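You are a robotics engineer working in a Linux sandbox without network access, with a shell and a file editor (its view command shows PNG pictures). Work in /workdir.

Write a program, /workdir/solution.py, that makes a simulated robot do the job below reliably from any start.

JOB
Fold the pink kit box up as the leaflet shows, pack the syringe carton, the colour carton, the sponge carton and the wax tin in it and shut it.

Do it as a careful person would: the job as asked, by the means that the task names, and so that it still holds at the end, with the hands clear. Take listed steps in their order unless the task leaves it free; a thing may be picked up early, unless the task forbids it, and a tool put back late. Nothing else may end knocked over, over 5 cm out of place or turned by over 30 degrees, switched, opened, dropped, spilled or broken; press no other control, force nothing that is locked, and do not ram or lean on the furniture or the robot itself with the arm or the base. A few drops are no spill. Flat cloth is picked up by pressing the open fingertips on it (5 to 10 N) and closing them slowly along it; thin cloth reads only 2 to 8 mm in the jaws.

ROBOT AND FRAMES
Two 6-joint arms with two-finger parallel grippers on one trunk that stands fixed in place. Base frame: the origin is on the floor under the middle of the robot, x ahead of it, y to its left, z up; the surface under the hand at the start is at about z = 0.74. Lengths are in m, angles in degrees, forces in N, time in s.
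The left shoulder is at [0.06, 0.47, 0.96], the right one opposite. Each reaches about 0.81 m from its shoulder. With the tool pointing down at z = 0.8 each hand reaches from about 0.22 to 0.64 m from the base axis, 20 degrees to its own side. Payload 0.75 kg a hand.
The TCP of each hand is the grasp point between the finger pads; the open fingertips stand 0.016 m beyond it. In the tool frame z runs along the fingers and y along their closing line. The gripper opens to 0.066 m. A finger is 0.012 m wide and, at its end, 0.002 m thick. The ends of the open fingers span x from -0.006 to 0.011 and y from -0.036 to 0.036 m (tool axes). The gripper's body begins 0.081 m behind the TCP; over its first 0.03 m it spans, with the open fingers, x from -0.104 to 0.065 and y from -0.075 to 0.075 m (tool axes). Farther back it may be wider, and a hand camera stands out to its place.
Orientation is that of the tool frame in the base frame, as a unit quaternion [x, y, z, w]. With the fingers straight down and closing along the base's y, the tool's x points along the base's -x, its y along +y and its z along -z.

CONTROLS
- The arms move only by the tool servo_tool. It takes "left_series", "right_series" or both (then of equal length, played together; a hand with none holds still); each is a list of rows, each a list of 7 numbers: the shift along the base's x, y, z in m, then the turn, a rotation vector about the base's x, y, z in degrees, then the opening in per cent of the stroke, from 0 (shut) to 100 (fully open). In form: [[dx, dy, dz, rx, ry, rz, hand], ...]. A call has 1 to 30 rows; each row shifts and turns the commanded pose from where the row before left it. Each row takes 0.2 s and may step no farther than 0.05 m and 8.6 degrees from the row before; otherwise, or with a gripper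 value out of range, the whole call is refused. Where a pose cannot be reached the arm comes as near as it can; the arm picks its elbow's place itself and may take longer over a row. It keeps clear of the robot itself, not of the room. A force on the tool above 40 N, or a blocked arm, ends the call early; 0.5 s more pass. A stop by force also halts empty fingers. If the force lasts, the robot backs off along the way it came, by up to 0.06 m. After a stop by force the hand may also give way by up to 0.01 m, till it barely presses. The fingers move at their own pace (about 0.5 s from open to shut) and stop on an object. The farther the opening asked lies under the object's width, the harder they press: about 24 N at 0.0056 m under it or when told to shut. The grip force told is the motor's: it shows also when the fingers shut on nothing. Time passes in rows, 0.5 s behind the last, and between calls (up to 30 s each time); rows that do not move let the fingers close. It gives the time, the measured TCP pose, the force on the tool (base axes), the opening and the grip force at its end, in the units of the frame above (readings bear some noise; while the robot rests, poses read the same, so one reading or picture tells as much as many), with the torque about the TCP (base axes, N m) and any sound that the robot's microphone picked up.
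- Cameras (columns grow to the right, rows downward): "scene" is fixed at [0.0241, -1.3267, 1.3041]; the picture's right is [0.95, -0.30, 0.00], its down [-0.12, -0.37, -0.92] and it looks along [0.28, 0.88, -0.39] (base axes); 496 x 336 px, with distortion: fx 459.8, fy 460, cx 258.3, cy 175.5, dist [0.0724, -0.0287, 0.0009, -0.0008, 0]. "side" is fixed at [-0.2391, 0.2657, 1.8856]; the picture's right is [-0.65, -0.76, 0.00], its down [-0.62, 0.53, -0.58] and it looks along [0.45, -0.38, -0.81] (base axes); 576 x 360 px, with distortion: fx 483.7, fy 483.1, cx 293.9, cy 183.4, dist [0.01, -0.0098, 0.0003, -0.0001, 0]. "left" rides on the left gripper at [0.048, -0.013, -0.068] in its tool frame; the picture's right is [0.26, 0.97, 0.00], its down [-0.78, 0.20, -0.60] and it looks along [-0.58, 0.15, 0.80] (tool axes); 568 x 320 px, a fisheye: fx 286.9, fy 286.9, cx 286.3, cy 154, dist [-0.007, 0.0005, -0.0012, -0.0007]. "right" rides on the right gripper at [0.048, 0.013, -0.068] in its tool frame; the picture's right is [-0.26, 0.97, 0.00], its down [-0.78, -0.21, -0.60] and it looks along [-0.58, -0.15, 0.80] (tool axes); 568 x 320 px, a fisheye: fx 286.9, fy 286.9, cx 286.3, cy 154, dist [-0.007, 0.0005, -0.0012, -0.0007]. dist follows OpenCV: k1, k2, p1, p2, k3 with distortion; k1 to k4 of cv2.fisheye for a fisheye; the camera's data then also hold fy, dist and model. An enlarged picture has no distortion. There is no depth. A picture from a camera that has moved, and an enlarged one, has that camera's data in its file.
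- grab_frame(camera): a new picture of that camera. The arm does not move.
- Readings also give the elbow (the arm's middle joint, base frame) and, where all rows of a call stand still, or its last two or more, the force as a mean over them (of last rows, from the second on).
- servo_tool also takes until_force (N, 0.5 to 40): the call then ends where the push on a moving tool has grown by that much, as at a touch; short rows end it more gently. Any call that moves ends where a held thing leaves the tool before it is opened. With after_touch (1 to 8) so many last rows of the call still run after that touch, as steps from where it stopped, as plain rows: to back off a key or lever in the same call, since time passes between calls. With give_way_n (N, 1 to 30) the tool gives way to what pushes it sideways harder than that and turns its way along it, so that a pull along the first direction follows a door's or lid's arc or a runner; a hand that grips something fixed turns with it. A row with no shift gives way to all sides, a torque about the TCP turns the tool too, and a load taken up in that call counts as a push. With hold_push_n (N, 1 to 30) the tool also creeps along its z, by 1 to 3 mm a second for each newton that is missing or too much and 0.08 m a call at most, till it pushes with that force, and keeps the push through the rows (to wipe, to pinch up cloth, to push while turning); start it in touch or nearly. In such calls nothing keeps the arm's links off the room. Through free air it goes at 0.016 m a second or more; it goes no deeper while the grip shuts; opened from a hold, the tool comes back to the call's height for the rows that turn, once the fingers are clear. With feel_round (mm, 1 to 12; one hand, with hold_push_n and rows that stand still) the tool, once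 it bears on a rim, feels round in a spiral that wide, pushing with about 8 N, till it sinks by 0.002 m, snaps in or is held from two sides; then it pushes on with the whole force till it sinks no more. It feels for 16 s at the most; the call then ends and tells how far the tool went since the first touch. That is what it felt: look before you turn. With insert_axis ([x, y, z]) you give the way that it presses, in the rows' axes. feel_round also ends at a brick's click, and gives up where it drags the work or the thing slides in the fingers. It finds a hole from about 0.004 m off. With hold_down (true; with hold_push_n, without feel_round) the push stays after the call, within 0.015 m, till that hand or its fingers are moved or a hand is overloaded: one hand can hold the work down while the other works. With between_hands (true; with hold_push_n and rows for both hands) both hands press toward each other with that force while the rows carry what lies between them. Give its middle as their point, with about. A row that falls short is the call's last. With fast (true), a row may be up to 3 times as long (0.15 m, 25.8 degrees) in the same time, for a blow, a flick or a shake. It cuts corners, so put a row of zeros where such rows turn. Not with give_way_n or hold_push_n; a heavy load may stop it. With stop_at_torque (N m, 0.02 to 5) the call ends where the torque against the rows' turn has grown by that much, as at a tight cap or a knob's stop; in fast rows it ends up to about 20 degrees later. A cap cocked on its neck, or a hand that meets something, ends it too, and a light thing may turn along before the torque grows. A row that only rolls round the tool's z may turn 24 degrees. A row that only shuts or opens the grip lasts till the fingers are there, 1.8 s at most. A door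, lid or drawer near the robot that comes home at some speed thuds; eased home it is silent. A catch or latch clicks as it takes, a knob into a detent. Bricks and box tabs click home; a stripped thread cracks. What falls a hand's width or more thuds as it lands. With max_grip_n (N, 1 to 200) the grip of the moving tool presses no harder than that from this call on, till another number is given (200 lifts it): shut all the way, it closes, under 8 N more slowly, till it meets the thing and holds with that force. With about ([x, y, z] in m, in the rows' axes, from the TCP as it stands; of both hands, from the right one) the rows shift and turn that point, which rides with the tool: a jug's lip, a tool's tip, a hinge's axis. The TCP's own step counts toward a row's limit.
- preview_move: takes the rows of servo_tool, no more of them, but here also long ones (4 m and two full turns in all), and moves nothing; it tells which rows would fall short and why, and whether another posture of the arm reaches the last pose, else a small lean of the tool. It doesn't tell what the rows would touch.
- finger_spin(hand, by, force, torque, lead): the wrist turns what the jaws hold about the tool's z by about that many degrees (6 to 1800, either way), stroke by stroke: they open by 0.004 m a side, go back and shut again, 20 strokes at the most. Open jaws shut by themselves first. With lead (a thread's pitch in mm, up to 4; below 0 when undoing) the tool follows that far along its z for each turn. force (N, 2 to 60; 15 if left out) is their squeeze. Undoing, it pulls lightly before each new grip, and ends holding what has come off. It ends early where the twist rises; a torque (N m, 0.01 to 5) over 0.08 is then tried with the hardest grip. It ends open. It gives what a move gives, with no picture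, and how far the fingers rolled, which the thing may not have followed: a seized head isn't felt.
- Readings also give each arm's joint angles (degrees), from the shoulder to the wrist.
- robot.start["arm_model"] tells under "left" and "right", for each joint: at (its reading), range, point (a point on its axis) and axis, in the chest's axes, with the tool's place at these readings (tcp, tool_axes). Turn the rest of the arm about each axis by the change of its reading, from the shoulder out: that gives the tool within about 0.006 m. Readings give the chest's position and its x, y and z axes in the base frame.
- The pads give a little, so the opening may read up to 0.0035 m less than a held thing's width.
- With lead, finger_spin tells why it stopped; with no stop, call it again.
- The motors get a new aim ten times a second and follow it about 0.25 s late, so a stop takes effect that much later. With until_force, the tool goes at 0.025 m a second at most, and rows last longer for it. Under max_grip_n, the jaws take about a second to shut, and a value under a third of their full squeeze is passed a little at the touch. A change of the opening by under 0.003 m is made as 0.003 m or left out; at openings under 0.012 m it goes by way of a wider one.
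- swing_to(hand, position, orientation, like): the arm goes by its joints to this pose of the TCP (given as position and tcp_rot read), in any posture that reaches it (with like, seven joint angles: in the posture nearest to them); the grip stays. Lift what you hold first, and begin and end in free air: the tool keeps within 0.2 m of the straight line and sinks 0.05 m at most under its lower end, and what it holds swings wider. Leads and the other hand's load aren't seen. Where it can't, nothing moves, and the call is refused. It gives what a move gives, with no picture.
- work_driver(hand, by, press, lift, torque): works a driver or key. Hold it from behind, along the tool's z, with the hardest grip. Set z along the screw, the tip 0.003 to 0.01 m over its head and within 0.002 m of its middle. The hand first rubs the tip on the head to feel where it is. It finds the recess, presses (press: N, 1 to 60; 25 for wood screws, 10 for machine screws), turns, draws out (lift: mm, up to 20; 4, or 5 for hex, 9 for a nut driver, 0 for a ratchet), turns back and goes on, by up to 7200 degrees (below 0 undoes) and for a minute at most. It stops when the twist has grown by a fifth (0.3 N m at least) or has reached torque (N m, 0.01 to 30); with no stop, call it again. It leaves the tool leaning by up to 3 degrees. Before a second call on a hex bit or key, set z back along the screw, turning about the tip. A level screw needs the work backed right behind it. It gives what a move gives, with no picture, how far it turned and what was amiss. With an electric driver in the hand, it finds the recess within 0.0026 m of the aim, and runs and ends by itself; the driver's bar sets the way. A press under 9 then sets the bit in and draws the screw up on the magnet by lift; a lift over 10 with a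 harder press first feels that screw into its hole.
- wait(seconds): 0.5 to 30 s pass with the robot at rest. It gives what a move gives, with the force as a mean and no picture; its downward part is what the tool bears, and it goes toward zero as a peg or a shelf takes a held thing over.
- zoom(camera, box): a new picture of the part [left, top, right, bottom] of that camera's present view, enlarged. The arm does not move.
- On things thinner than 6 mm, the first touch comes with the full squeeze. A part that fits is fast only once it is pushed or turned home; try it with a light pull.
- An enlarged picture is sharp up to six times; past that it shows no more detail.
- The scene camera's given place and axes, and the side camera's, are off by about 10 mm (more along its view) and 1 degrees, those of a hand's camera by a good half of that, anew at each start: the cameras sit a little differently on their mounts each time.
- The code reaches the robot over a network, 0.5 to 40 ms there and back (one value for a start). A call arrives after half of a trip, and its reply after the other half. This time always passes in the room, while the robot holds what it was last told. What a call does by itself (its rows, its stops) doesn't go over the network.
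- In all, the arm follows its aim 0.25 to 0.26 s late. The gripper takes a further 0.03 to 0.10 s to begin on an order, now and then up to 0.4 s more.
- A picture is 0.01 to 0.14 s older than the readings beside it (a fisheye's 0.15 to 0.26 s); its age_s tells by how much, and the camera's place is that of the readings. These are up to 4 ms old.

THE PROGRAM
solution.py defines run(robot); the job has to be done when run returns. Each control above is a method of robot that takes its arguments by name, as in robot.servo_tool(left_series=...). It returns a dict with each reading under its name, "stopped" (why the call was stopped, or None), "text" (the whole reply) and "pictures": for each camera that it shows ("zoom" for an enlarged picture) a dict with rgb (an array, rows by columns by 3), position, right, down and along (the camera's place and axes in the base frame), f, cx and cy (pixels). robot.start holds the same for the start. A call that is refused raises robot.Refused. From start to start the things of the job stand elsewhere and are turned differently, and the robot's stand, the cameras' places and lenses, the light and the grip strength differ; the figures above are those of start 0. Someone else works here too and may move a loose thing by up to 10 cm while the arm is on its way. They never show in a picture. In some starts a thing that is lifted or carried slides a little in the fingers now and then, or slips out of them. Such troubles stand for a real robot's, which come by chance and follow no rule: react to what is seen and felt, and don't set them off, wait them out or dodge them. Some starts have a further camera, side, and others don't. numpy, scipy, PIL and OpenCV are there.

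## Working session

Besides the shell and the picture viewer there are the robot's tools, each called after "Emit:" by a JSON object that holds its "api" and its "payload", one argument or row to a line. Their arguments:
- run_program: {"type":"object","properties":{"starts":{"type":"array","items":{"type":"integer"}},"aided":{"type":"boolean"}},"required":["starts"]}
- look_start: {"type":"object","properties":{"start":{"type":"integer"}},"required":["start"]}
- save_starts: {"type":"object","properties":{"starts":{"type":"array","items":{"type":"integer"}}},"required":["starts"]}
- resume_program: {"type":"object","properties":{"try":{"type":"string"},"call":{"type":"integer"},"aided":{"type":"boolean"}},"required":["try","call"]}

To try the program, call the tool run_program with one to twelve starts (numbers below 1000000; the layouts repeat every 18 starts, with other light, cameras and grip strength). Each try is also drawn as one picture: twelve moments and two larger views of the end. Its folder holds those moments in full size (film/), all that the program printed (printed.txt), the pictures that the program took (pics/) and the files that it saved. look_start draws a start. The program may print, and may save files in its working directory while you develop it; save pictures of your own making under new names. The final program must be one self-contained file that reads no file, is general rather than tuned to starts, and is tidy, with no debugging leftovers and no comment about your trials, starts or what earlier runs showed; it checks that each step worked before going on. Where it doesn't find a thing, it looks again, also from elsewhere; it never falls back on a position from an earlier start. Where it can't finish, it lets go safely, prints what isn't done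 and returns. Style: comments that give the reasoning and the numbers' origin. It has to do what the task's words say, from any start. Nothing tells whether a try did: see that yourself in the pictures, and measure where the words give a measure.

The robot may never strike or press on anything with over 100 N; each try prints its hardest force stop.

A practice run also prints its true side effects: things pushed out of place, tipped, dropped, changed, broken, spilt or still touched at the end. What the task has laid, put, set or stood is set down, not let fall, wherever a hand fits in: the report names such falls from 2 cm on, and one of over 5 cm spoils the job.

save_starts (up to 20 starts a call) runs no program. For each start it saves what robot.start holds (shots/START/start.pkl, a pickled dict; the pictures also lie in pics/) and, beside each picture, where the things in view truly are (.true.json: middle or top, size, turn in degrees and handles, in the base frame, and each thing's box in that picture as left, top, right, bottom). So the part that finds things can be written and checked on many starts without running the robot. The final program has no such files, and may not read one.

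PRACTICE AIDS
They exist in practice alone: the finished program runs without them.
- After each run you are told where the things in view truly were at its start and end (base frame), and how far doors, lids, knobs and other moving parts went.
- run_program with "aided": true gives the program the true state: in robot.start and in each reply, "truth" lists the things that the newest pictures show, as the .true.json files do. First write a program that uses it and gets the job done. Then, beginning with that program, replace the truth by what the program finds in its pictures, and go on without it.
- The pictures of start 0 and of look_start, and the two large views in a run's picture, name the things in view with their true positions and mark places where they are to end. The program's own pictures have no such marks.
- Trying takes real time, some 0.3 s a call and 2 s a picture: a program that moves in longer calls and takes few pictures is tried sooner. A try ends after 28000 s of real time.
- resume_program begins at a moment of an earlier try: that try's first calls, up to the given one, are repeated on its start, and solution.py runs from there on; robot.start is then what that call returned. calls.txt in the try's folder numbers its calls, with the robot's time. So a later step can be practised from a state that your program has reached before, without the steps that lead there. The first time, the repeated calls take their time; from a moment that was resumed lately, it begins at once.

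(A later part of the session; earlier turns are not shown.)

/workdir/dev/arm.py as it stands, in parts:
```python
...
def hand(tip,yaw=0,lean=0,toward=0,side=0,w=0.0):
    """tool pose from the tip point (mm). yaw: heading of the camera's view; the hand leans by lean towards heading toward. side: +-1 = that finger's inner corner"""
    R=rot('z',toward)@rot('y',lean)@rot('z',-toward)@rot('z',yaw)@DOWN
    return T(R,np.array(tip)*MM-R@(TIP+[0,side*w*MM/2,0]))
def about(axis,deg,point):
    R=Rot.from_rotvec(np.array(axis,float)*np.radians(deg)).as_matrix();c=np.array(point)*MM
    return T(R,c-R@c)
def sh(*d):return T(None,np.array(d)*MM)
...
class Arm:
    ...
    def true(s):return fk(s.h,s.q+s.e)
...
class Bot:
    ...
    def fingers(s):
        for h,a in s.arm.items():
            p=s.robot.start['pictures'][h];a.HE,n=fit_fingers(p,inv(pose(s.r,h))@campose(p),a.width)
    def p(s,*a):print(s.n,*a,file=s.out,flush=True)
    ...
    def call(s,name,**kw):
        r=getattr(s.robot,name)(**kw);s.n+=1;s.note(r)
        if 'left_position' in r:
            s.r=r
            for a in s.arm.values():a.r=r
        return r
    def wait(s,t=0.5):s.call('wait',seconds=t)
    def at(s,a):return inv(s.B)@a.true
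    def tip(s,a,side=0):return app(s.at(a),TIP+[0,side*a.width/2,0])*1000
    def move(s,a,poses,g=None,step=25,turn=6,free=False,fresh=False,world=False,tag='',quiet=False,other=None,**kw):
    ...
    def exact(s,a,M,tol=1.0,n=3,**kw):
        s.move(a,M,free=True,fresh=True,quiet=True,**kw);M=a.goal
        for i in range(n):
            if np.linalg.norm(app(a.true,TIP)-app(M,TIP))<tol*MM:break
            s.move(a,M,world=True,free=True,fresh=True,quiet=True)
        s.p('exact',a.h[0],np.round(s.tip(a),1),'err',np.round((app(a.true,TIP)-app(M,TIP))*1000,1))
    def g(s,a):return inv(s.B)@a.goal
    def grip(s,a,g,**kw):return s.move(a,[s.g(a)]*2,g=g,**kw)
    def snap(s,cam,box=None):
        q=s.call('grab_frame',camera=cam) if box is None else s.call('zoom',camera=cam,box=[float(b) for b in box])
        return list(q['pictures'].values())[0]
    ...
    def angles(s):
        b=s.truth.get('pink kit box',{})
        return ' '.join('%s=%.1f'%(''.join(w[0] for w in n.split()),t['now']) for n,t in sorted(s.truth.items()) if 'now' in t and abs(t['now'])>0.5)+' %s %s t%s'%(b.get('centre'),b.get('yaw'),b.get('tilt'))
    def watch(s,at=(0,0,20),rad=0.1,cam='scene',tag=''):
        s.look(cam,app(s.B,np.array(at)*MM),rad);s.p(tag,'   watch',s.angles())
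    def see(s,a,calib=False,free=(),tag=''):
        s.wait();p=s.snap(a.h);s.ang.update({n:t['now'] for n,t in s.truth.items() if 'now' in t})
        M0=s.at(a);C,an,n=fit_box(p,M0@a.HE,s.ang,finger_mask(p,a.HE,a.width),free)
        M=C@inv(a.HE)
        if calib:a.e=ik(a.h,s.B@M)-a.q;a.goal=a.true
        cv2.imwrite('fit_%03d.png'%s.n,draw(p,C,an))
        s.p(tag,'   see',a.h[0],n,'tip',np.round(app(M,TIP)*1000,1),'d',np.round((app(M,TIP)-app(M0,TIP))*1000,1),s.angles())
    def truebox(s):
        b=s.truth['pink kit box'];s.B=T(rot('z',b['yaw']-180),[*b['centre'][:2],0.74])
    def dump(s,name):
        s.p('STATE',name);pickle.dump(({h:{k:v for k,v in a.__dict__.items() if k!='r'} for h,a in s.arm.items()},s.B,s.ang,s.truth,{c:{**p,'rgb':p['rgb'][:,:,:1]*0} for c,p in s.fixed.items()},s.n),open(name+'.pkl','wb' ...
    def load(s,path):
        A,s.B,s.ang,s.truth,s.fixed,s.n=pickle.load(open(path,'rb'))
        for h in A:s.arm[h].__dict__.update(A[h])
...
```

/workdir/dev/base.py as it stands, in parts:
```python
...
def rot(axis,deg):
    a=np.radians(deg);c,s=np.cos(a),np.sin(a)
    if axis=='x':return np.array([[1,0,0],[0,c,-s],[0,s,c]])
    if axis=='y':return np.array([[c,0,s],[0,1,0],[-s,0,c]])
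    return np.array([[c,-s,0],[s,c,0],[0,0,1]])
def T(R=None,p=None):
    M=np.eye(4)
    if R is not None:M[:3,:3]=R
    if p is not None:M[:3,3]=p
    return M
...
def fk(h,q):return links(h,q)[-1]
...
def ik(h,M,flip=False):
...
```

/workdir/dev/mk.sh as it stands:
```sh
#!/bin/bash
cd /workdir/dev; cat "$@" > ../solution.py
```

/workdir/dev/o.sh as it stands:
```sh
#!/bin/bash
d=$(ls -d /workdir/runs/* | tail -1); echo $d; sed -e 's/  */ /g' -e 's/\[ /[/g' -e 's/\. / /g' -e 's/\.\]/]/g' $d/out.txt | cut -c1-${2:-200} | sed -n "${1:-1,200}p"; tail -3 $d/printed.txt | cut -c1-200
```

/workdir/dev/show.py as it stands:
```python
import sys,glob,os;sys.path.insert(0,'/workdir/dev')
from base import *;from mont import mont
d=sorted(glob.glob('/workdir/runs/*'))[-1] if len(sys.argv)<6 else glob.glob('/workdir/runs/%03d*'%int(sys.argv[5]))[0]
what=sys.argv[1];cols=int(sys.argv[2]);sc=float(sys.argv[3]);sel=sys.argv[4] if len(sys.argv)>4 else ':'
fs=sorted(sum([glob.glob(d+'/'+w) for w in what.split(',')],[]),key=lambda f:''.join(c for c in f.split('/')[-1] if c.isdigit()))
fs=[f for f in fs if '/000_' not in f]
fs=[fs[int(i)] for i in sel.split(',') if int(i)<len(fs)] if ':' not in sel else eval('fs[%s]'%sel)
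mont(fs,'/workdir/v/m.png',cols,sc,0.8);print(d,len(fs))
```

```bash
cd /workdir; python3 - <<'E'
import json
d=json.load(open('shots/4/pics/000_scene.true.json')) if False else None
import glob
f=sorted(glob.glob('shots/4/**/*.true.json',recursive=True));print(f)
d=json.load(open([x for x in f if 'side' in x][0]))
L=d if isinstance(d,list) else d.get('things',d)
for t in L[:30]:print(json.dumps(t)[:330])
E
```

```text
['shots/4/pics/000_left.true.json', 'shots/4/pics/000_right.true.json', 'shots/4/pics/000_scene.true.json', 'shots/4/pics/000_side.true.json']
{"name": "pink kit box", "centre": [0.4, -0.085, 0.741], "size": [0.183, 0.153, 0.003], "yaw": 175.0, "tilt": 0, "foot_top_z": [0.74, 0.743], "box": [231, 184, 315, 248]}
{"name": "syringe carton", "centre": [0.437, 0.173, 0.749], "size": [0.125, 0.03, 0.019], "yaw": -162.0, "tilt": 0, "foot_top_z": [0.74, 0.759], "box": [297, 150, 337, 162]}
{"name": "pink kit box inside", "top": [0.4, -0.087, 0.743], "size": [0.156, 0.116], "yaw": 175.0}
{"name": "colour carton", "centre": [0.324, 0.275, 0.749], "size": [0.072, 0.042, 0.019], "yaw": -94.0, "tilt": 0, "foot_top_z": [0.74, 0.759], "box": [286, 119, 306, 138]}
{"name": "sponge carton", "centre": [0.541, 0.097, 0.749], "size": [0.056, 0.04, 0.019], "yaw": -90.0, "tilt": 0, "foot_top_z": [0.74, 0.759], "box": [332, 171, 350, 192]}
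{"name": "wax tin", "centre": [0.625, 0.196, 0.749], "size": [0.048, 0.048, 0.019], "yaw": 97.0, "tilt": 0, "foot_top_z": [0.74, 0.759], "box": [368, 159, 385, 174]}
{"name": "pink kit box right side", "centre": [0.285, -0.075, 0.741], "moves": "turns", "axis": [0.09, 1.0, 0.0], "pivot": [0.309, -0.077, 0.741], "now": 0.0, "shut_open": [90.0, 0.0], "box": [217, 179, 258, 221]}
{"name": "pink kit box right back ear", "centre": [0.277, -0.174, 0.741], "handles": [[0.279, -0.195, 0.741]], "moves": "turns", "axis": [-1.0, 0.09, 0.0], "pivot": [0.278, -0.148, 0.741], "now": 0.0, "shut_open": [90.0, 0.0], "box": [210, 214, 230, 235]}
{"name": "pink kit box back wall", "centre": [0.391, -0.185, 0.741], "moves": "turns", "axis": [-1.0, 0.09, 0.0], "pivot": [0.393, -0.162, 0.741], "now": -0.0, "shut_open": [90.0, 0.0], "box": [220, 221, 290, 262]}
{"name": "pink kit box front wall", "centre": [0.409, 0.014, 0.741], "moves": "turns", "axis": [1.0, -0.09, 0.0], "pivot": [0.407, -0.009, 0.741], "now": -0.0, "shut_open": [90.0, 0.0], "box": [259, 174, 322, 206]}
{"name": "pink kit box right front ear", "centre": [0.295, 0.027, 0.741], "handles": [[0.301, 0.049, 0.741]], "moves": "turns", "axis": [1.0, -0.09, 0.0], "pivot": [0.291, -0.002, 0.741], "now": -0.0, "shut_open": [90.0, 0.0], "box": [246, 169, 267, 184]}
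{"name": "pink kit box wall top", "centre": [0.412, 0.041, 0.741], "moves": "turns", "axis": [1.0, -0.09, 0.0], "pivot": [0.411, 0.038, 0.741], "now": -0.0, "shut_open": [90.0, 0.0], "box": [268, 173, 321, 194]}
{"name": "pink kit box left side", "centre": [0.515, -0.096, 0.741], "moves": "turns", "axis": [-0.09, -1.0, 0.0], "pivot": [0.491, -0.094, 0.741], "now": 0.0, "shut_open": [90.0, 0.0], "box": [291, 207, 329, 254]}
{"name": "pink kit box inner wall", "centre": [0.414, 0.068, 0.741], "handles": [[0.415, 0.083, 0.741]], "moves": "turns", "axis": [1.0, -0.09, 0.0], "pivot": [0.412, 0.044, 0.741], "now": 0.0, "shut_open": [90.0, 0.0], "box": [270, 164, 327, 193]}
{"name": "pink kit box right lid wing", "centre": [0.278, -0.274, 0.741], "handles": [[0.264, -0.283, 0.741]], "moves": "turns", "axis": [0.09, 1.0, 0.0], "pivot": [0.296, -0.272, 0.741], "now": 0.0, "shut_open": [90.0, 0.0], "box": [181, 235, 220, 275]}
{"name": "pink kit box lid", "centre": [0.383, -0.28, 0.741], "moves": "turns", "axis": [-1.0, 0.09, 0.0], "pivot": [0.389, -0.209, 0.741], "now": 0.0, "shut_open": [90.0, 0.0], "box": [188, 235, 280, 311]}
```

View /workdir/start0/pics/000_side.png

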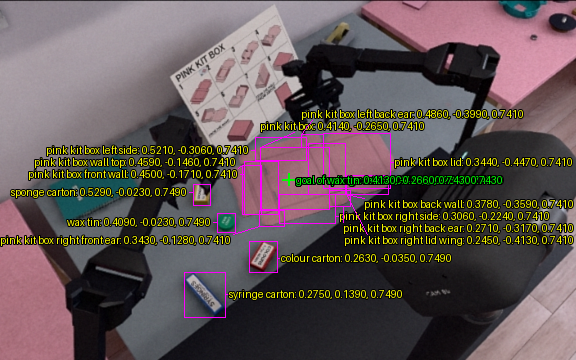

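```bash
cd /workdir/dev; cat > e8.py <<'E'
def main(b):
    b.fingers();b.B=T(rot('z',-5.09),[0.4002,-0.0854,0.74]);R,L=b.R,b.L
    b.move(L,hand((-30,150,120),-90,20,90),free=True);b.see(L,True)
    b.move(R,hand((-100,-200,110),90,15,90),free=True);b.see(R,True)
    b.move(L,hand((0,55,30),-70,42,100),g=0,free=True)
    b.move(L,hand((0,55,-4),-70,42,100),step=5)
    b.watch();b.truebox();b.p(b.B[:3,3])
    H=lambda u,z,l=10:hand((u,-35,z),90,l,180,1,66)
    b.move(R,H(-150,50),free=True);b.see(R)
    b.exact(R,H(-150,10));b.see(R)
    b.dump('s1')
    def W(t=''):b.snap('right');b.p(t,b.angles(),np.round(b.tip(R,1),1))
    b.move(R,H(-150,-2),step=3);W()
    b.move(R,H(-133,-1),step=3);W()
    for a in(5,10,20,30,45,60):
        b.move(R,H(-91.6-41*np.cos(np.radians(a)),41*np.sin(np.radians(a))),step=2);W(a)
    b.dump('s2')
    b.move(R,H(-150,25),step=5);W('rel');b.wait(2);W('rel')
E
./mk.sh base.py vis.py arm.py e8.py
```

```text
(no output)
```

Emit:
{"api": "run_program", "payload": {
  "starts": [4],
  "aided": true
}}

```text
start 4: the program ran to its end; ended at 46 s after 46 calls; force stops 0; side effects: kit box is still touched; picture: runs/012_start4/film.png
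truly, at the start (base frame, m): pink kit box middle [0.4, -0.085, 0.741], turned 175.0 degrees; syringe carton middle [0.437, 0.173, 0.749], turned -162.0 degrees; pink kit box inside top [0.4, -0.087, 0.743], turned 175.0 degrees; colour carton middle [0.324, 0.275, 0.749], turned -94.0 degrees; sponge carton middle [0.541, 0.097, 0.749], turned -90.0 degrees; wax tin middle [0.625, 0.196, 0.749], turned 97.0 degrees; pink kit box right side middle [0.285, -0.075, 0.741], turned to 0.0 degrees (shut 90.0, open 0.0); pink kit box right back ear middle [0.277, -0.174, 0.741], turned to 0.0 degrees (shut 90.0, open 0.0); pink kit box back wall middle [0.391, -0.185, 0.741], turned to -0.0 degrees (shut 90.0, open 0.0); pink kit box front wall middle [0.409, 0.014, 0.741], turned to -0.0 degrees (shut 90.0, open 0.0); pink kit box right front ear middle [0.295, 0.027, 0.741], turned to -0.0 degrees (shut 90.0, open 0.0); pink kit box wall top middle [0.412, 0.041, 0.741], turned to -0.0 degrees (shut 90.0, open 0.0); pink kit box left side middle [0.515, -0.096, 0.741], turned to 0.0 degrees (shut 90.0, open 0.0); pink kit box inner wall middle [0.414, 0.068, 0.741], turned to 0.0 degrees (shut 90.0, open 0.0); pink kit box right lid wing middle [0.278, -0.274, 0.741], turned to 0.0 degrees (shut 90.0, open 0.0); pink kit box lid middle [0.383, -0.28, 0.741], turned to 0.0 degrees (shut 90.0, open 0.0)
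truly, at the end (base frame, m): pink kit box middle [0.407, -0.091, 0.742], turned 176.0 degrees; syringe carton middle [0.437, 0.173, 0.749], turned -162.0 degrees; pink kit box inside top [0.407, -0.093, 0.743], turned 176.0 degrees; colour carton middle [0.324, 0.275, 0.749], turned -94.0 degrees; sponge carton middle [0.541, 0.097, 0.749], turned -90.0 degrees; wax tin middle [0.625, 0.196, 0.749], turned 97.0 degrees; pink kit box front wall middle [0.414, 0.009, 0.742], turned to 0.0 degrees (shut 90.0, open 0.0); pink kit box right side middle [0.292, -0.082, 0.742], turned to 0.9 degrees (shut 90.0, open 0.0); pink kit box wall top middle [0.417, 0.036, 0.742], turned to -0.0 degrees (shut 90.0, open 0.0); pink kit box right back ear middle [0.285, -0.182, 0.742], turned to 0.0 degrees (shut 90.0, open 0.0); pink kit box inner wall middle [0.419, 0.062, 0.742], turned to -0.0 degrees (shut 90.0, open 0.0); pink kit box right front ear middle [0.3, 0.02, 0.742], turned to 0.0 degrees (shut 90.0, open 0.0); pink kit box left front ear middle [0.529, 0.002, 0.742], turned to 0.0 degrees (shut 90.0, open 0.0); pink kit box left side middle [0.522, -0.1, 0.742], turned to 0.0 degrees (shut 90.0, open 0.0); pink kit box back wall middle [0.399, -0.191, 0.741], turned to -0.0 degrees (shut 90.0, open 0.0); pink kit box right lid wing middle [0.287, -0.281, 0.742], turned to 0.0 degrees (shut 90.0, open 0.0)
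truly, parts that move: pink kit box right side turns from 90 (shut) to 0 (open) degrees: 0 at the start, 0 to 1.1 on the way, 0.9 at the end; pink kit box right back ear turns from 90 (shut) to 0 (open) degrees: 0 at the start, 0 to 0 on the way, 0 at the end; pink kit box back wall turns from 90 (shut) to 0 (open) degrees: -0 at the start, -0 to -0 on the way, -0 at the end; pink kit box front wall turns from 90 (shut) to 0 (open) degrees: -0 at the start, -0 to -0 on the way, 0 at the end; pink kit box right front ear turns from 90 (shut) to 0 (open) degrees: -0 at the start, -0 to -0 on the way, 0 at the end; pink kit box wall top turns from 90 (shut) to 0 (open) degrees: -0 at the start, -0 to -0 on the way, -0 at the end; pink kit box left side turns from 90 (shut) to 0 (open) degrees: 0 at the start, 0 to 0 on the way, 0 at the end; pink kit box inner wall turns from 90 (shut) to 0 (open) degrees: 0 at the start, 0 to 0 on the way, -0 at the end
```

```bash
cd /workdir; dev/o.sh
```

```text
/workdir/runs/012_start4
2 l tip [-34.3 152.8 113.8] err [-4.3 2.8 -6.2] F [-2 1 1] w 65.9 G 0.1 
4 see l 417 tip [-33.5 152 116.5] d [0.7 -0.7 2.7] [0.4, -0.085, 0.741] 175.0 t0
6 r tip [-100 -199.2 116.6] err [-0 0.8 6.6] F [1 1 -0] w 65.9 G 0.1 
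8 see r 218 tip [-95.9 -200.6 117.4] d [4.1 -1.2 0.7] [0.4, -0.085, 0.741] 175.0 t0
10 l tip [-0.7 56.1 27.7] err [-0.7 1.1 -2.3] F [-1 1 1] w 0.0 G 23.8 
11 l tip [2.1 51 6.8] err [2.1 -4 10.8] F [-5 5 11] w 0.0 G 23.4 
12 watch [0.403, -0.09, 0.742] 175.0 t0
12 [0.403 -0.09 0.74 ]
14 r tip [-119.7 -36.7 49.5] err [-2.2 -1.7 -6.2] F [0 -2 0] w 65.9 G 0.1 
16 see r 234 tip [-117.5 -38.6 49.6] d [2.2 -1.9 0.1] [0.403, -0.09, 0.742] 175.0 t0
24 exact r [-117.1 -35.1 16.3] err [0.4 -0.2 0.5]
26 see r 202 tip [-114.8 -38 17.6] d [2.2 -2.7 1.5] [0.403, -0.091, 0.741] 175.0 t0
26 STATE s1
27 r tip [-118.4 -35.1 5.1] err [-0.9 -0.1 1.4] F [-2 -2 6] w 65.9 G 0.0 
28 [0.403, -0.091, 0.741] 175.0 t0 [-150.8 -35.3 -0.6]
29 r tip [-116.1 -34.2 4.2] err [-15.6 0.8 -0.5] F [-9 -4 9] w 65.9 G 0.1 
30 [0.403, -0.091, 0.741] 175.0 t0 [-148.7 -35.1 -1 ]
31 r tip [-103.8 -37.4 6 ] err [-3.9 -2.4 -3.3] F [-2 -1 -2] w 65.9 G 0.0 
32 5 rs=1.1 [0.406, -0.091, 0.742] 175.0 t0 [-136.3 -37.6 0.6]
33 r tip [-101.6 -36.7 11.8] err [-2.1 -1.7 -1 ] F [-1 1 -2] w 65.9 G 0.1 
34 10 rs=1.0 [0.407, -0.091, 0.742] 176.0 t0 [-134 -36.9 6.3]
35 r tip [-98.4 -37.8 18.7] err [-0.8 -2.8 -1.1] F [-1 -0 -2] w 65.9 G 0.0 
36 20 rs=1.0 [0.407, -0.091, 0.742] 176.0 t0 [-130.9 -37.9 13 ]
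37 r tip [-95 -36.8 24.9] err [-0.4 -1.8 -1.4] F [-0 0 -2] w 65.9 G 0.1 
38 30 rs=0.9 [0.407, -0.091, 0.742] 176.0 t0 [-127.4 -36.9 19.3]
39 r tip [-88.7 -36.7 33.3] err [-0.6 -1.7 -1.4] F [-0 -0 -2] w 65.9 G 0.1 
40 45 rs=0.9 [0.407, -0.091, 0.742] 176.0 t0 [-121.2 -36.8 27.7]
41 r tip [-81 -37.3 39.7] err [-1.4 -2.3 -1.6] F [-1 0 -2] w 65.9 G 0.1 
42 60 rs=0.9 [0.407, -0.091, 0.742] 176.0 t0 [-113.5 -37.3 34.1]
42 STATE s2
43 r tip [-116.4 -35.5 31.3] err [1.1 -0.5 0.5] F [2 4 -1] w 65.9 G 0.1 
44 rel rs=0.9 [0.407, -0.091, 0.742] 176.0 t0 [-148.9 -35.8 25.6]
46 rel rs=0.9 [0.407, -0.091, 0.742] 176.0 t0 [-149.1 -35.9 25.8]
```

```bash
cd /workdir/dev; cat > e9.py <<'E'
def main(b):
    b.fingers();b.B=T(rot('z',-5.09),[0.4002,-0.0854,0.74]);R,L=b.R,b.L
    b.move(L,hand((-70,150,110),-90,10,90),free=True);b.see(L,True)
    H=lambda u,z,w=42:hand((u,129.5,z),-90,0,180,1,w)
    b.move(L,H(-92.9,40),g=42,free=True);b.see(L,True)
    b.exact(L,H(-92.9,10),0.6);b.see(L)
    b.dump('s1')
    def W(t=''):b.snap('left',[200,60,380,240]);b.p(t,b.angles(),np.round(b.tip(L,1),1),np.round(b.tip(L,-1),1))
    b.move(L,H(-92.9,-1),step=3);W()
    b.grip(L,0);W()
    G=b.at(L)
    for a in(3,6,10,15,20,30):
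        b.move(L,about((0,1,0),a,(-91.6,0,1.5))@G,step=2,turn=2);W(a)
    b.dump('s2')
    b.grip(L,46);W('rel');b.wait(2);W('rel');b.wait(10);W('rel')
E
./mk.sh base.py vis.py arm.py e9.py
```

```text
(no output)
```

Emit:
{"api": "run_program", "payload": {
  "starts": [4],
  "aided": true
}}

```text
start 4: the program ran to its end; ended at 42 s after 40 calls; force stops 0; side effects: kit box right front ear is still touched; picture: runs/013_start4/film.png
truly, at the start (base frame, m): pink kit box middle [0.4, -0.085, 0.741], turned 175.0 degrees; syringe carton middle [0.437, 0.173, 0.749], turned -162.0 degrees; pink kit box inside top [0.4, -0.087, 0.743], turned 175.0 degrees; colour carton middle [0.324, 0.275, 0.749], turned -94.0 degrees; sponge carton middle [0.541, 0.097, 0.749], turned -90.0 degrees; wax tin middle [0.625, 0.196, 0.749], turned 97.0 degrees; pink kit box right side middle [0.285, -0.075, 0.741], turned to 0.0 degrees (shut 90.0, open 0.0); pink kit box right back ear middle [0.277, -0.174, 0.741], turned to 0.0 degrees (shut 90.0, open 0.0); pink kit box back wall middle [0.391, -0.185, 0.741], turned to -0.0 degrees (shut 90.0, open 0.0); pink kit box front wall middle [0.409, 0.014, 0.741], turned to -0.0 degrees (shut 90.0, open 0.0); pink kit box right front ear middle [0.295, 0.027, 0.741], turned to -0.0 degrees (shut 90.0, open 0.0); pink kit box wall top middle [0.412, 0.041, 0.741], turned to -0.0 degrees (shut 90.0, open 0.0); pink kit box left side middle [0.515, -0.096, 0.741], turned to 0.0 degrees (shut 90.0, open 0.0); pink kit box inner wall middle [0.414, 0.068, 0.741], turned to 0.0 degrees (shut 90.0, open 0.0); pink kit box right lid wing middle [0.278, -0.274, 0.741], turned to 0.0 degrees (shut 90.0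, open 0.0); pink kit box lid middle [0.383, -0.28, 0.741], turned to 0.0 degrees (shut 90.0, open 0.0)
truly, at the end (base frame, m): pink kit box middle [0.452, -0.064, 0.742], turned -169.0 degrees; syringe carton middle [0.437, 0.173, 0.749], turned -162.0 degrees; pink kit box inside top [0.453, -0.066, 0.743], turned -169.0 degrees; colour carton middle [0.324, 0.275, 0.749], turned -94.0 degrees; sponge carton middle [0.549, 0.143, 0.749], turned -73.0 degrees; wax tin middle [0.625, 0.196, 0.749], turned 97.0 degrees; pink kit box right front ear middle [0.32, 0.015, 0.741], turned to -0.0 degrees (shut 90.0, open 0.0); pink kit box wall top middle [0.429, 0.061, 0.742], turned to 0.1 degrees (shut 90.0, open 0.0); pink kit box inner wall middle [0.424, 0.087, 0.742], turned to 0.1 degrees (shut 90.0, open 0.0); pink kit box front wall middle [0.434, 0.034, 0.742], turned to 0.0 degrees (shut 90.0, open 0.0); pink kit box right side middle [0.339, -0.086, 0.742], turned to 0.0 degrees (shut 90.0, open 0.0); pink kit box right back ear middle [0.358, -0.184, 0.742], turned to 0.1 degrees (shut 90.0, open 0.0); pink kit box left front ear middle [0.547, 0.058, 0.742], turned to 1.1 degrees (shut 90.0, open 0.0); pink kit box back wall middle [0.471, -0.163, 0.742], turned to -0.0 degrees (shut 90.0, open 0.0); pink kit box left side middle [0.566, -0.043, 0.742], turned to 0.0 degrees (shut 90.0, open 0.0); pink kit box right lid wing middle [0.386, -0.279, 0.742], turned to 0.0 degrees (shut 90.0, open 0.0)
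truly, parts that move: pink kit box right side turns from 90 (shut) to 0 (open) degrees: 0 at the start, 0 to 0 on the way, 0 at the end; pink kit box right back ear turns from 90 (shut) to 0 (open) degrees: 0 at the start, 0 to 0.1 on the way, 0.1 at the end; pink kit box back wall turns from 90 (shut) to 0 (open) degrees: -0 at the start, -0 to -0 on the way, -0 at the end; pink kit box front wall turns from 90 (shut) to 0 (open) degrees: -0 at the start, -0 to -0 on the way, 0 at the end; pink kit box right front ear turns from 90 (shut) to 0 (open) degrees: -0 at the start, -0 to -0 on the way, -0 at the end; pink kit box wall top turns from 90 (shut) to 0 (open) degrees: -0 at the start, -0 to 0.1 on the way, 0.1 at the end; pink kit box left side turns from 90 (shut) to 0 (open) degrees: 0 at the start, 0 to 0 on the way, 0 at the end; pink kit box inner wall turns from 90 (shut) to 0 (open) degrees: 0 at the start, 0 to 0.1 on the way, 0.1 at the end
```

```bash
cd /workdir; dev/o.sh; python3 dev/show.py 'pics/*zoom.png' 4 0.45 0,1,2,4,6,7,8,10
```

```text
/workdir/runs/013_start4
2 l tip [-73.2 153.4 106.4] err [-3.2 3.4 -3.6] F [-2 2 1] w 65.9 G 0.1 
4 see l 460 tip [-73.7 151.7 107.4] d [-0.6 -1.5 1 ] [0.4, -0.085, 0.741] 175.0 t0
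6 l tip [-114.6 131.8 39.6] err [-0.7 2.3 -0.4] F [-2 2 1] w 42.2 G 0.1 
8 see l 292 tip [-113.8 132 40.3] d [0.7 0.3 0.8] [0.4, -0.085, 0.741] 175.0 t0
16 exact l [-113.4 130.3 10.6] err [0.6 0.7 0.6]
18 see l 194 tip [-113.4 130.3 10.5] d [-0.1 0.1 -0.1] [0.4, -0.085, 0.741] 175.0 t0
18 STATE s1
19 l tip [-111.4 127.9 2.7] err [2.5 -1.6 3.7] F [-2 3 6] w 41.8 G 0.0 
20 [0.4, -0.085, 0.742] 175.0 t0 [-90.5 128.3 2.8] [-132.3 127.6 2.6]
21 l tip [-110.1 126.2 3 ] err [3.8 -3.3 4 ] F [-3 1 6] w 0.0 G 23.9 
22 lfe=1.1 [0.449, -0.059, 0.742] -168.0 t0 [-110.1 126.2 3 ] [-110.1 126.2 3 ]
23 l tip [-109.3 125.9 3.5] err [0.7 -0.2 -0.5] F [-1 2 1] w 0.0 G 23.6 
24 3 lfe=1.1 [0.449, -0.059, 0.742] -168.0 t0 [-109.3 125.9 3.5] [-109.3 125.9 3.5]
25 l tip [-108.9 126.1 4.4] err [0.9 -0.1 -0.5] F [-1 3 0] w 0.0 G 23.3 
26 6 lfe=1.1 [0.449, -0.059, 0.742] -168.0 t0 [-108.9 126.1 4.4] [-108.9 126.1 4.4]
27 l tip [-108.1 125.4 5.4] err [1.4 -0.8 -0.7] F [-1 2 0] w 0.0 G 23.5 
28 10 lfe=1.1 [0.449, -0.059, 0.742] -168.0 t0 [-108.1 125.4 5.4] [-108.1 125.4 5.4]
29 l tip [-108.3 125.6 6.6] err [0.7 -0.5 -1.1] F [-1 2 0] w 0.0 G 23.5 
30 15 lfe=1.1 [0.449, -0.059, 0.742] -168.0 t0 [-108.3 125.6 6.6] [-108.3 125.6 6.6]
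31 l tip [-108.1 125.3 7.3] err [0.3 -0.9 -2 ] F [-2 3 2] w 0.0 G 23.3 
32 20 lfe=1.1 [0.449, -0.059, 0.742] -168.0 t0 [-108.1 125.3 7.3] [-108.1 125.3 7.3]
33 l tip [-105.5 125.1 11.4] err [1.4 -1 -0.6] F [-3 3 1] w 0.0 G 23.2 
34 30 lfe=1.1 [0.449, -0.059, 0.742] -168.0 t0 [-105.5 125.1 11.4] [-105.5 125.1 11.4]
34 STATE s2
35 l tip [-108.5 122.3 16.1] err [-1.6 -3.8 4.1] F [-4 2 5] w 45.1 G 0.0 
36 rel lfe=1.1 [0.452, -0.064, 0.742] -169.0 t0 [-89 122.8 4.8] [-127.9 121.9 27.4]
38 rel lfe=1.1 [0.452, -0.064, 0.742] -169.0 t0 [-88.7 122.7 4.8] [-127.7 121.8 27.3]
40 rel lfe=1.1 [0.452, -0.064, 0.742] -169.0 t0 [-88.4 122.6 4.8] [-127.2 121.8 27.2]
/workdir/runs/013_start4 8
```

View /workdir/v/m.png

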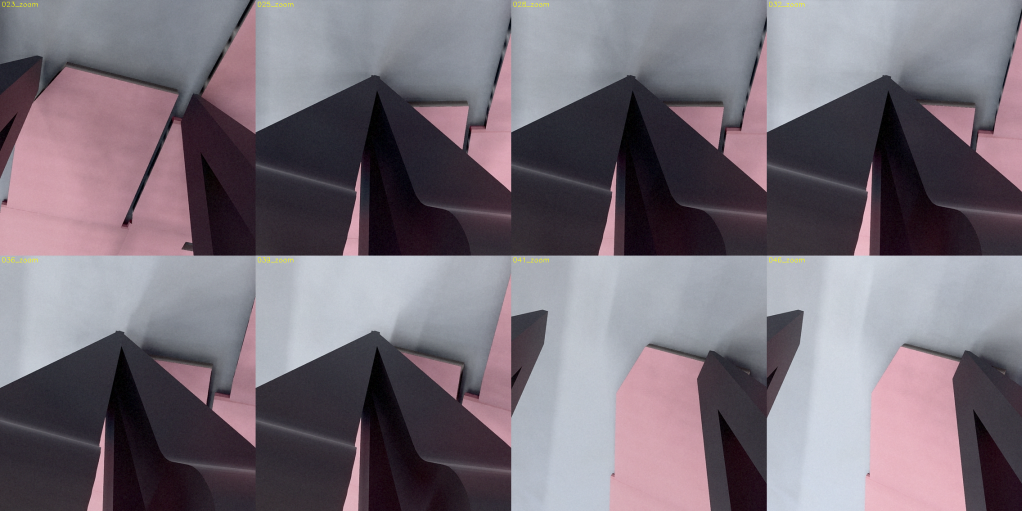

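```bash
cd /workdir/dev; cat > e10.py <<'E'
def main(b):
    b.load('/workdir/runs/012_start4/s1.pkl');R,L=b.R,b.L
    H=lambda u,z,l=10:hand((u,-35,z),90,l,180,1,66)
    def W(t=''):b.snap('right');b.p(t,b.angles(),np.round(b.tip(R,1),1))
    b.move(R,H(-147,-2),step=3);W()
    b.move(L,sh(-10,0,0)@b.g(L),step=3);W()
    b.move(L,sh(-10,0,0)@b.g(L),step=3);W()
    b.dump('s2')
    for a in(3,6,10,20,30,45,60):
        b.move(R,H(-91.6-8-43*np.cos(np.radians(a)),43*np.sin(np.radians(a))),step=2);W(a)
    b.dump('s3')
    b.move(R,H(-160,25),step=5);W('rel');b.wait(2);W('rel')
E
./mk.sh base.py vis.py arm.py e10.py
```

```text
(no output)
```

Emit:
{"api": "resume_program", "payload": {
  "try": "012_start4",
  "call": 26,
  "aided": true
}}

```text
start 4: the program ran to its end; ended at 48 s after 24 calls; force stops 0; side effects: kit box is still touched; picture: runs/014_start4/film.png
truly, at the start (base frame, m): pink kit box middle [0.4, -0.085, 0.741], turned 175.0 degrees; syringe carton middle [0.437, 0.173, 0.749], turned -162.0 degrees; pink kit box inside top [0.4, -0.087, 0.743], turned 175.0 degrees; colour carton middle [0.324, 0.275, 0.749], turned -94.0 degrees; sponge carton middle [0.541, 0.097, 0.749], turned -90.0 degrees; wax tin middle [0.625, 0.196, 0.749], turned 97.0 degrees; pink kit box right side middle [0.285, -0.075, 0.741], turned to 0.0 degrees (shut 90.0, open 0.0); pink kit box right back ear middle [0.277, -0.174, 0.741], turned to 0.0 degrees (shut 90.0, open 0.0); pink kit box back wall middle [0.391, -0.185, 0.741], turned to -0.0 degrees (shut 90.0, open 0.0); pink kit box front wall middle [0.409, 0.014, 0.741], turned to -0.0 degrees (shut 90.0, open 0.0); pink kit box right front ear middle [0.295, 0.027,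 0.741], turned to -0.0 degrees (shut 90.0, open 0.0); pink kit box wall top middle [0.412, 0.041, 0.741], turned to -0.0 degrees (shut 90.0, open 0.0); pink kit box left side middle [0.515, -0.096, 0.741], turned to 0.0 degrees (shut 90.0, open 0.0); pink kit box inner wall middle [0.414, 0.068, 0.741], turned to 0.0 degrees (shut 90.0, open 0.0); pink kit box right lid wing middle [0.278, -0.274, 0.741], turned to 0.0 degrees (shut 90.0, open 0.0); pink kit box lid middle [0.383, -0.28, 0.741], turned to 0.0 degrees (shut 90.0, open 0.0)
truly, at the end (base frame, m): pink kit box middle [0.395, -0.084, 0.742], turned 177.0 degrees; syringe carton middle [0.437, 0.173, 0.749], turned -162.0 degrees; pink kit box inside top [0.394, -0.086, 0.743], turned 177.0 degrees; colour carton middle [0.324, 0.275, 0.749], turned -94.0 degrees; sponge carton middle [0.541, 0.097, 0.749], turned -90.0 degrees; wax tin middle [0.625, 0.196, 0.749], turned 97.0 degrees; pink kit box front wall middle [0.4, 0.016, 0.742], turned to 0.0 degrees (shut 90.0, open 0.0); pink kit box right side middle [0.28, -0.079, 0.742], turned to 1.2 degrees (shut 90.0, open 0.0); pink kit box wall top middle [0.401, 0.043, 0.742], turned to -0.0 degrees (shut 90.0, open 0.0); pink kit box right back ear middle [0.275, -0.178, 0.742], turned to 0.0 degrees (shut 90.0, open 0.0); pink kit box inner wall middle [0.402, 0.069, 0.742], turned to -0.0 degrees (shut 90.0, open 0.0); pink kit box right front ear middle [0.285, 0.024, 0.742], turned to 0.0 degrees (shut 90.0, open 0.0); pink kit box left front ear middle [0.515, 0.012, 0.742], turned to 0.0 degrees (shut 90.0, open 0.0); pink kit box left side middle [0.51, -0.09, 0.742], turned to 0.0 degrees (shut 90.0, open 0.0); pink kit box back wall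 middle [0.39, -0.185, 0.742], turned to -0.0 degrees (shut 90.0, open 0.0); pink kit box right lid wing middle [0.28, -0.277, 0.742], turned to 0.0 degrees (shut 90.0, open 0.0)
truly, parts that move: pink kit box right side turns from 90 (shut) to 0 (open) degrees: 0 at the start, 0 to 2.6 on the way, 1.2 at the end; pink kit box right back ear turns from 90 (shut) to 0 (open) degrees: 0 at the start, 0 to 0 on the way, 0 at the end; pink kit box back wall turns from 90 (shut) to 0 (open) degrees: -0 at the start, -0 to -0 on the way, -0 at the end; pink kit box front wall turns from 90 (shut) to 0 (open) degrees: -0 at the start, -0 to -0 on the way, 0 at the end; pink kit box right front ear turns from 90 (shut) to 0 (open) degrees: -0 at the start, -0 to -0 on the way, 0 at the end; pink kit box wall top turns from 90 (shut) to 0 (open) degrees: -0 at the start, -0 to -0 on the way, -0 at the end; pink kit box left side turns from 90 (shut) to 0 (open) degrees: 0 at the start, 0 to 0 on the way, 0 at the end; pink kit box inner wall turns from 90 (shut) to 0 (open) degrees: 0 at the start, 0 to 0 on the way, -0 at the end
```

```bash
cd /workdir; dev/o.sh
```

```text
/workdir/runs/014_start4
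27 r tip [-114.9 -37.1 4.9] err [-0.4 -2.1 1.2] F [-3 -4 6] w 65.9 G 0.1 
28 [0.403, -0.091, 0.741] 175.0 t0 [-147.3 -37 -0.8]
29 l tip [-4.3 58.2 6.6] err [8.9 -1.1 10.6] F [4 -3 3] w 0.0 G 23.2 
30 [0.4, -0.087, 0.741] 175.0 t0 [-147.3 -36.8 -0.8]
31 l tip [-10.8 61 7.1] err [12.3 1.7 11.1] F [4 -2 2] w 0.0 G 23.4 
32 [0.396, -0.084, 0.742] 176.0 t0 [-147.3 -36.8 -0.8]
32 STATE s2
33 r tip [-114.2 -37.8 6.1] err [-4.2 -2.8 -1.9] F [-2 0 -2] w 65.9 G 0.0 
34 3 rs=1.2 [0.396, -0.084, 0.742] 177.0 t0 [-146.7 -38.1 0.5]
35 r tip [-113.9 -37.9 7.1] err [-4.1 -2.9 -3.2] F [-2 -1 -3] w 65.9 G 0.1 
36 6 rs=2.6 [0.396, -0.084, 0.742] 177.0 t0 [-146.4 -38.3 1.5]
37 r tip [-109.5 -37.3 12.5] err [-0.1 -2.3 -0.7] F [0 1 -1] w 65.9 G 0.1 
38 10 rs=1.2 [0.396, -0.084, 0.742] 177.0 t0 [-142 -37.3 6.8]
39 r tip [-107.8 -36.6 19.5] err [-0.3 -1.6 -0.9] F [-0 0 -3] w 65.9 G 0.1 
40 20 rs=1.2 [0.396, -0.084, 0.742] 177.0 t0 [-140.3 -36.7 13.9]
41 r tip [-104.8 -36.9 26.5] err [-0.4 -1.9 -0.7] F [-0 -1 -2] w 65.9 G 0.1 
42 30 rs=1.2 [0.396, -0.084, 0.742] 177.0 t0 [-137.3 -36.8 20.8]
43 r tip [-98.3 -36.6 35.1] err [-0.8 -1.6 -1.1] F [-1 -0 -2] w 65.9 G 0.0 
44 45 rs=1.2 [0.395, -0.084, 0.742] 177.0 t0 [-130.8 -36.5 29.4]
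45 r tip [-89.5 -37.2 41.9] err [-0.9 -2.2 -1.1] F [0 -1 -3] w 65.9 G 0.0 
46 60 rs=1.2 [0.395, -0.084, 0.742] 177.0 t0 [-122 -37.2 36.4]
46 STATE s3
47 r tip [-126.2 -35.4 31.5] err [1.3 -0.4 0.8] F [-0 2 -1] w 65.9 G 0.0 
48 rel rs=1.2 [0.395, -0.084, 0.742] 177.0 t0 [-158.6 -35.6 25.7]
50 rel rs=1.2 [0.395, -0.084, 0.742] 177.0 t0 [-158.9 -35.5 25.9]
```

```bash
cd /workdir/dev; cat > e11.py <<'E'
def main(b):
    b.fingers();b.B=T(rot('z',-5.09),[0.4002,-0.0854,0.74]);R,L=b.R,b.L
    b.move(R,hand((0,-250,110),90,25,90),free=True);b.see(R,True)
    log=[]
    def raw(dq,tag):
        a=R;N=fk('right',q0+dq);C=a.cmd
        d=N[:3,3]-C[:3,3];w=Rot.from_matrix(N[:3,:3]@C[:3,:3].T).as_rotvec(degrees=True)
        b.call('servo_tool',right_series=[[*(d/2),*(w/2),0]]*2);a.cmd=N;b.wait(1)
        log.append((tag,q0+dq,a.q,np.r_[a.force,b.r['right_moment']],b.tip(a)))
    b.move(R,hand((-60,-340,30),90,20,-90),g=0,free=True);b.exact(R,hand((-60,-340,10),90,20,-90))
    q0=ik('right',R.cmd)
    for j in range(6):
        for s in(1.5,-1.5,0):
            raw(np.eye(6)[j]*s*(0.7 if j in(1,2) else 1)+[0,-1,0,0,0,0],'free')
    b.move(R,hand((-60,-340,-10),90,20,-90),step=4)
    q0=ik('right',R.cmd);raw(np.zeros(6),'p')
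    for j in range(6):
        for s in(0.7,1.4,0,-0.7,-1.4,0):
            raw(np.eye(6)[j]*s*(0.6 if j in(1,2) else 1),'p')
    pickle.dump((log,R.e),open('log.pkl','wb'))
E
./mk.sh base.py vis.py arm.py e11.py
```

```text
(no output)
```

Emit:
{"api": "run_program", "payload": {
  "starts": [4]
}}

```text
start 4: the program ran to its end; ended at 150 s after 121 calls; force stops 1, the hardest at 52 N; side effects: none; picture: runs/015_start4/film.png
truly, at the start (base frame, m): pink kit box middle [0.4, -0.085, 0.741], turned 175.0 degrees; syringe carton middle [0.437, 0.173, 0.749], turned -162.0 degrees; pink kit box inside top [0.4, -0.087, 0.743], turned 175.0 degrees; colour carton middle [0.324, 0.275, 0.749], turned -94.0 degrees; sponge carton middle [0.541, 0.097, 0.749], turned -90.0 degrees; wax tin middle [0.625, 0.196, 0.749], turned 97.0 degrees; pink kit box right side middle [0.285, -0.075, 0.741], turned to 0.0 degrees (shut 90.0, open 0.0); pink kit box right back ear middle [0.277, -0.174, 0.741], turned to 0.0 degrees (shut 90.0, open 0.0); pink kit box back wall middle [0.391, -0.185, 0.741], turned to -0.0 degrees (shut 90.0, open 0.0); pink kit box front wall middle [0.409, 0.014, 0.741], turned to -0.0 degrees (shut 90.0, open 0.0); pink kit box right front ear middle [0.295, 0.027, 0.741], turned to -0.0 degrees (shut 90.0, open 0.0); pink kit box wall top middle [0.412, 0.041, 0.741], turned to -0.0 degrees (shut 90.0, open 0.0); pink kit box left side middle [0.515, -0.096, 0.741], turned to 0.0 degrees (shut 90.0, open 0.0); pink kit box inner wall middle [0.414, 0.068, 0.741], turned to 0.0 degrees (shut 90.0, open 0.0); pink kit box right lid wing middle [0.278, -0.274, 0.741], turned to 0.0 degrees (shut 90.0, open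 0.0); pink kit box lid middle [0.383, -0.28, 0.741], turned to 0.0 degrees (shut 90.0, open 0.0)
truly, at the end (base frame, m): pink kit box middle [0.4, -0.085, 0.741], turned 175.0 degrees; syringe carton middle [0.437, 0.173, 0.749], turned -162.0 degrees; pink kit box inside top [0.4, -0.087, 0.743], turned 175.0 degrees; colour carton middle [0.324, 0.275, 0.749], turned -94.0 degrees; sponge carton middle [0.541, 0.097, 0.749], turned -90.0 degrees; wax tin middle [0.625, 0.196, 0.749], turned 97.0 degrees; pink kit box lid flap middle [0.375, -0.37, 0.741], turned to 0.0 degrees (shut 90.0, open 0.0); pink kit box right lid wing middle [0.278, -0.274, 0.741], turned to 0.0 degrees (shut 90.0, open 0.0); pink kit box lid middle [0.383, -0.28, 0.741], turned to 0.0 degrees (shut 90.0, open 0.0); pink kit box left lid wing middle [0.487, -0.292, 0.741], turned to 0.0 degrees (shut 90.0, open 0.0); pink kit box right back ear middle [0.277, -0.174, 0.741], turned to 0.0 degrees (shut 90.0, open 0.0); pink kit box back wall middle [0.391, -0.185, 0.741], turned to -0.0 degrees (shut 90.0, open 0.0); pink kit box left back ear middle [0.506, -0.195, 0.741], turned to 0.0 degrees (shut 90.0, open 0.0); pink kit box inner wall middle [0.414, 0.068, 0.741], turned to 0.0 degrees (shut 90.0, open 0.0); pink kit box wall top middle [0.412, 0.041, 0.741], turned to -0.0 degrees (shut 90.0, open 0.0); pink kit box right side middle [0.285, -0.075, 0.741], turned to 0.0 degrees (shut 90.0, open 0.0)
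truly, parts that move: pink kit box right side turns from 90 (shut) to 0 (open) degrees: 0 at the start, 0 to 0 on the way, 0 at the end; pink kit box right back ear turns from 90 (shut) to 0 (open) degrees: 0 at the start, 0 to 0 on the way, 0 at the end; pink kit box back wall turns from 90 (shut) to 0 (open) degrees: -0 at the start, -0 to -0 on the way, -0 at the end; pink kit box front wall turns from 90 (shut) to 0 (open) degrees: -0 at the start, -0 to -0 on the way, -0 at the end; pink kit box right front ear turns from 90 (shut) to 0 (open) degrees: -0 at the start, -0 to -0 on the way, -0 at the end; pink kit box wall top turns from 90 (shut) to 0 (open) degrees: -0 at the start, -0 to -0 on the way, -0 at the end; pink kit box left side turns from 90 (shut) to 0 (open) degrees: 0 at the start, 0 to 0 on the way, 0 at the end; pink kit box inner wall turns from 90 (shut) to 0 (open) degrees: 0 at the start, 0 to 0 on the way, 0 at the end
```

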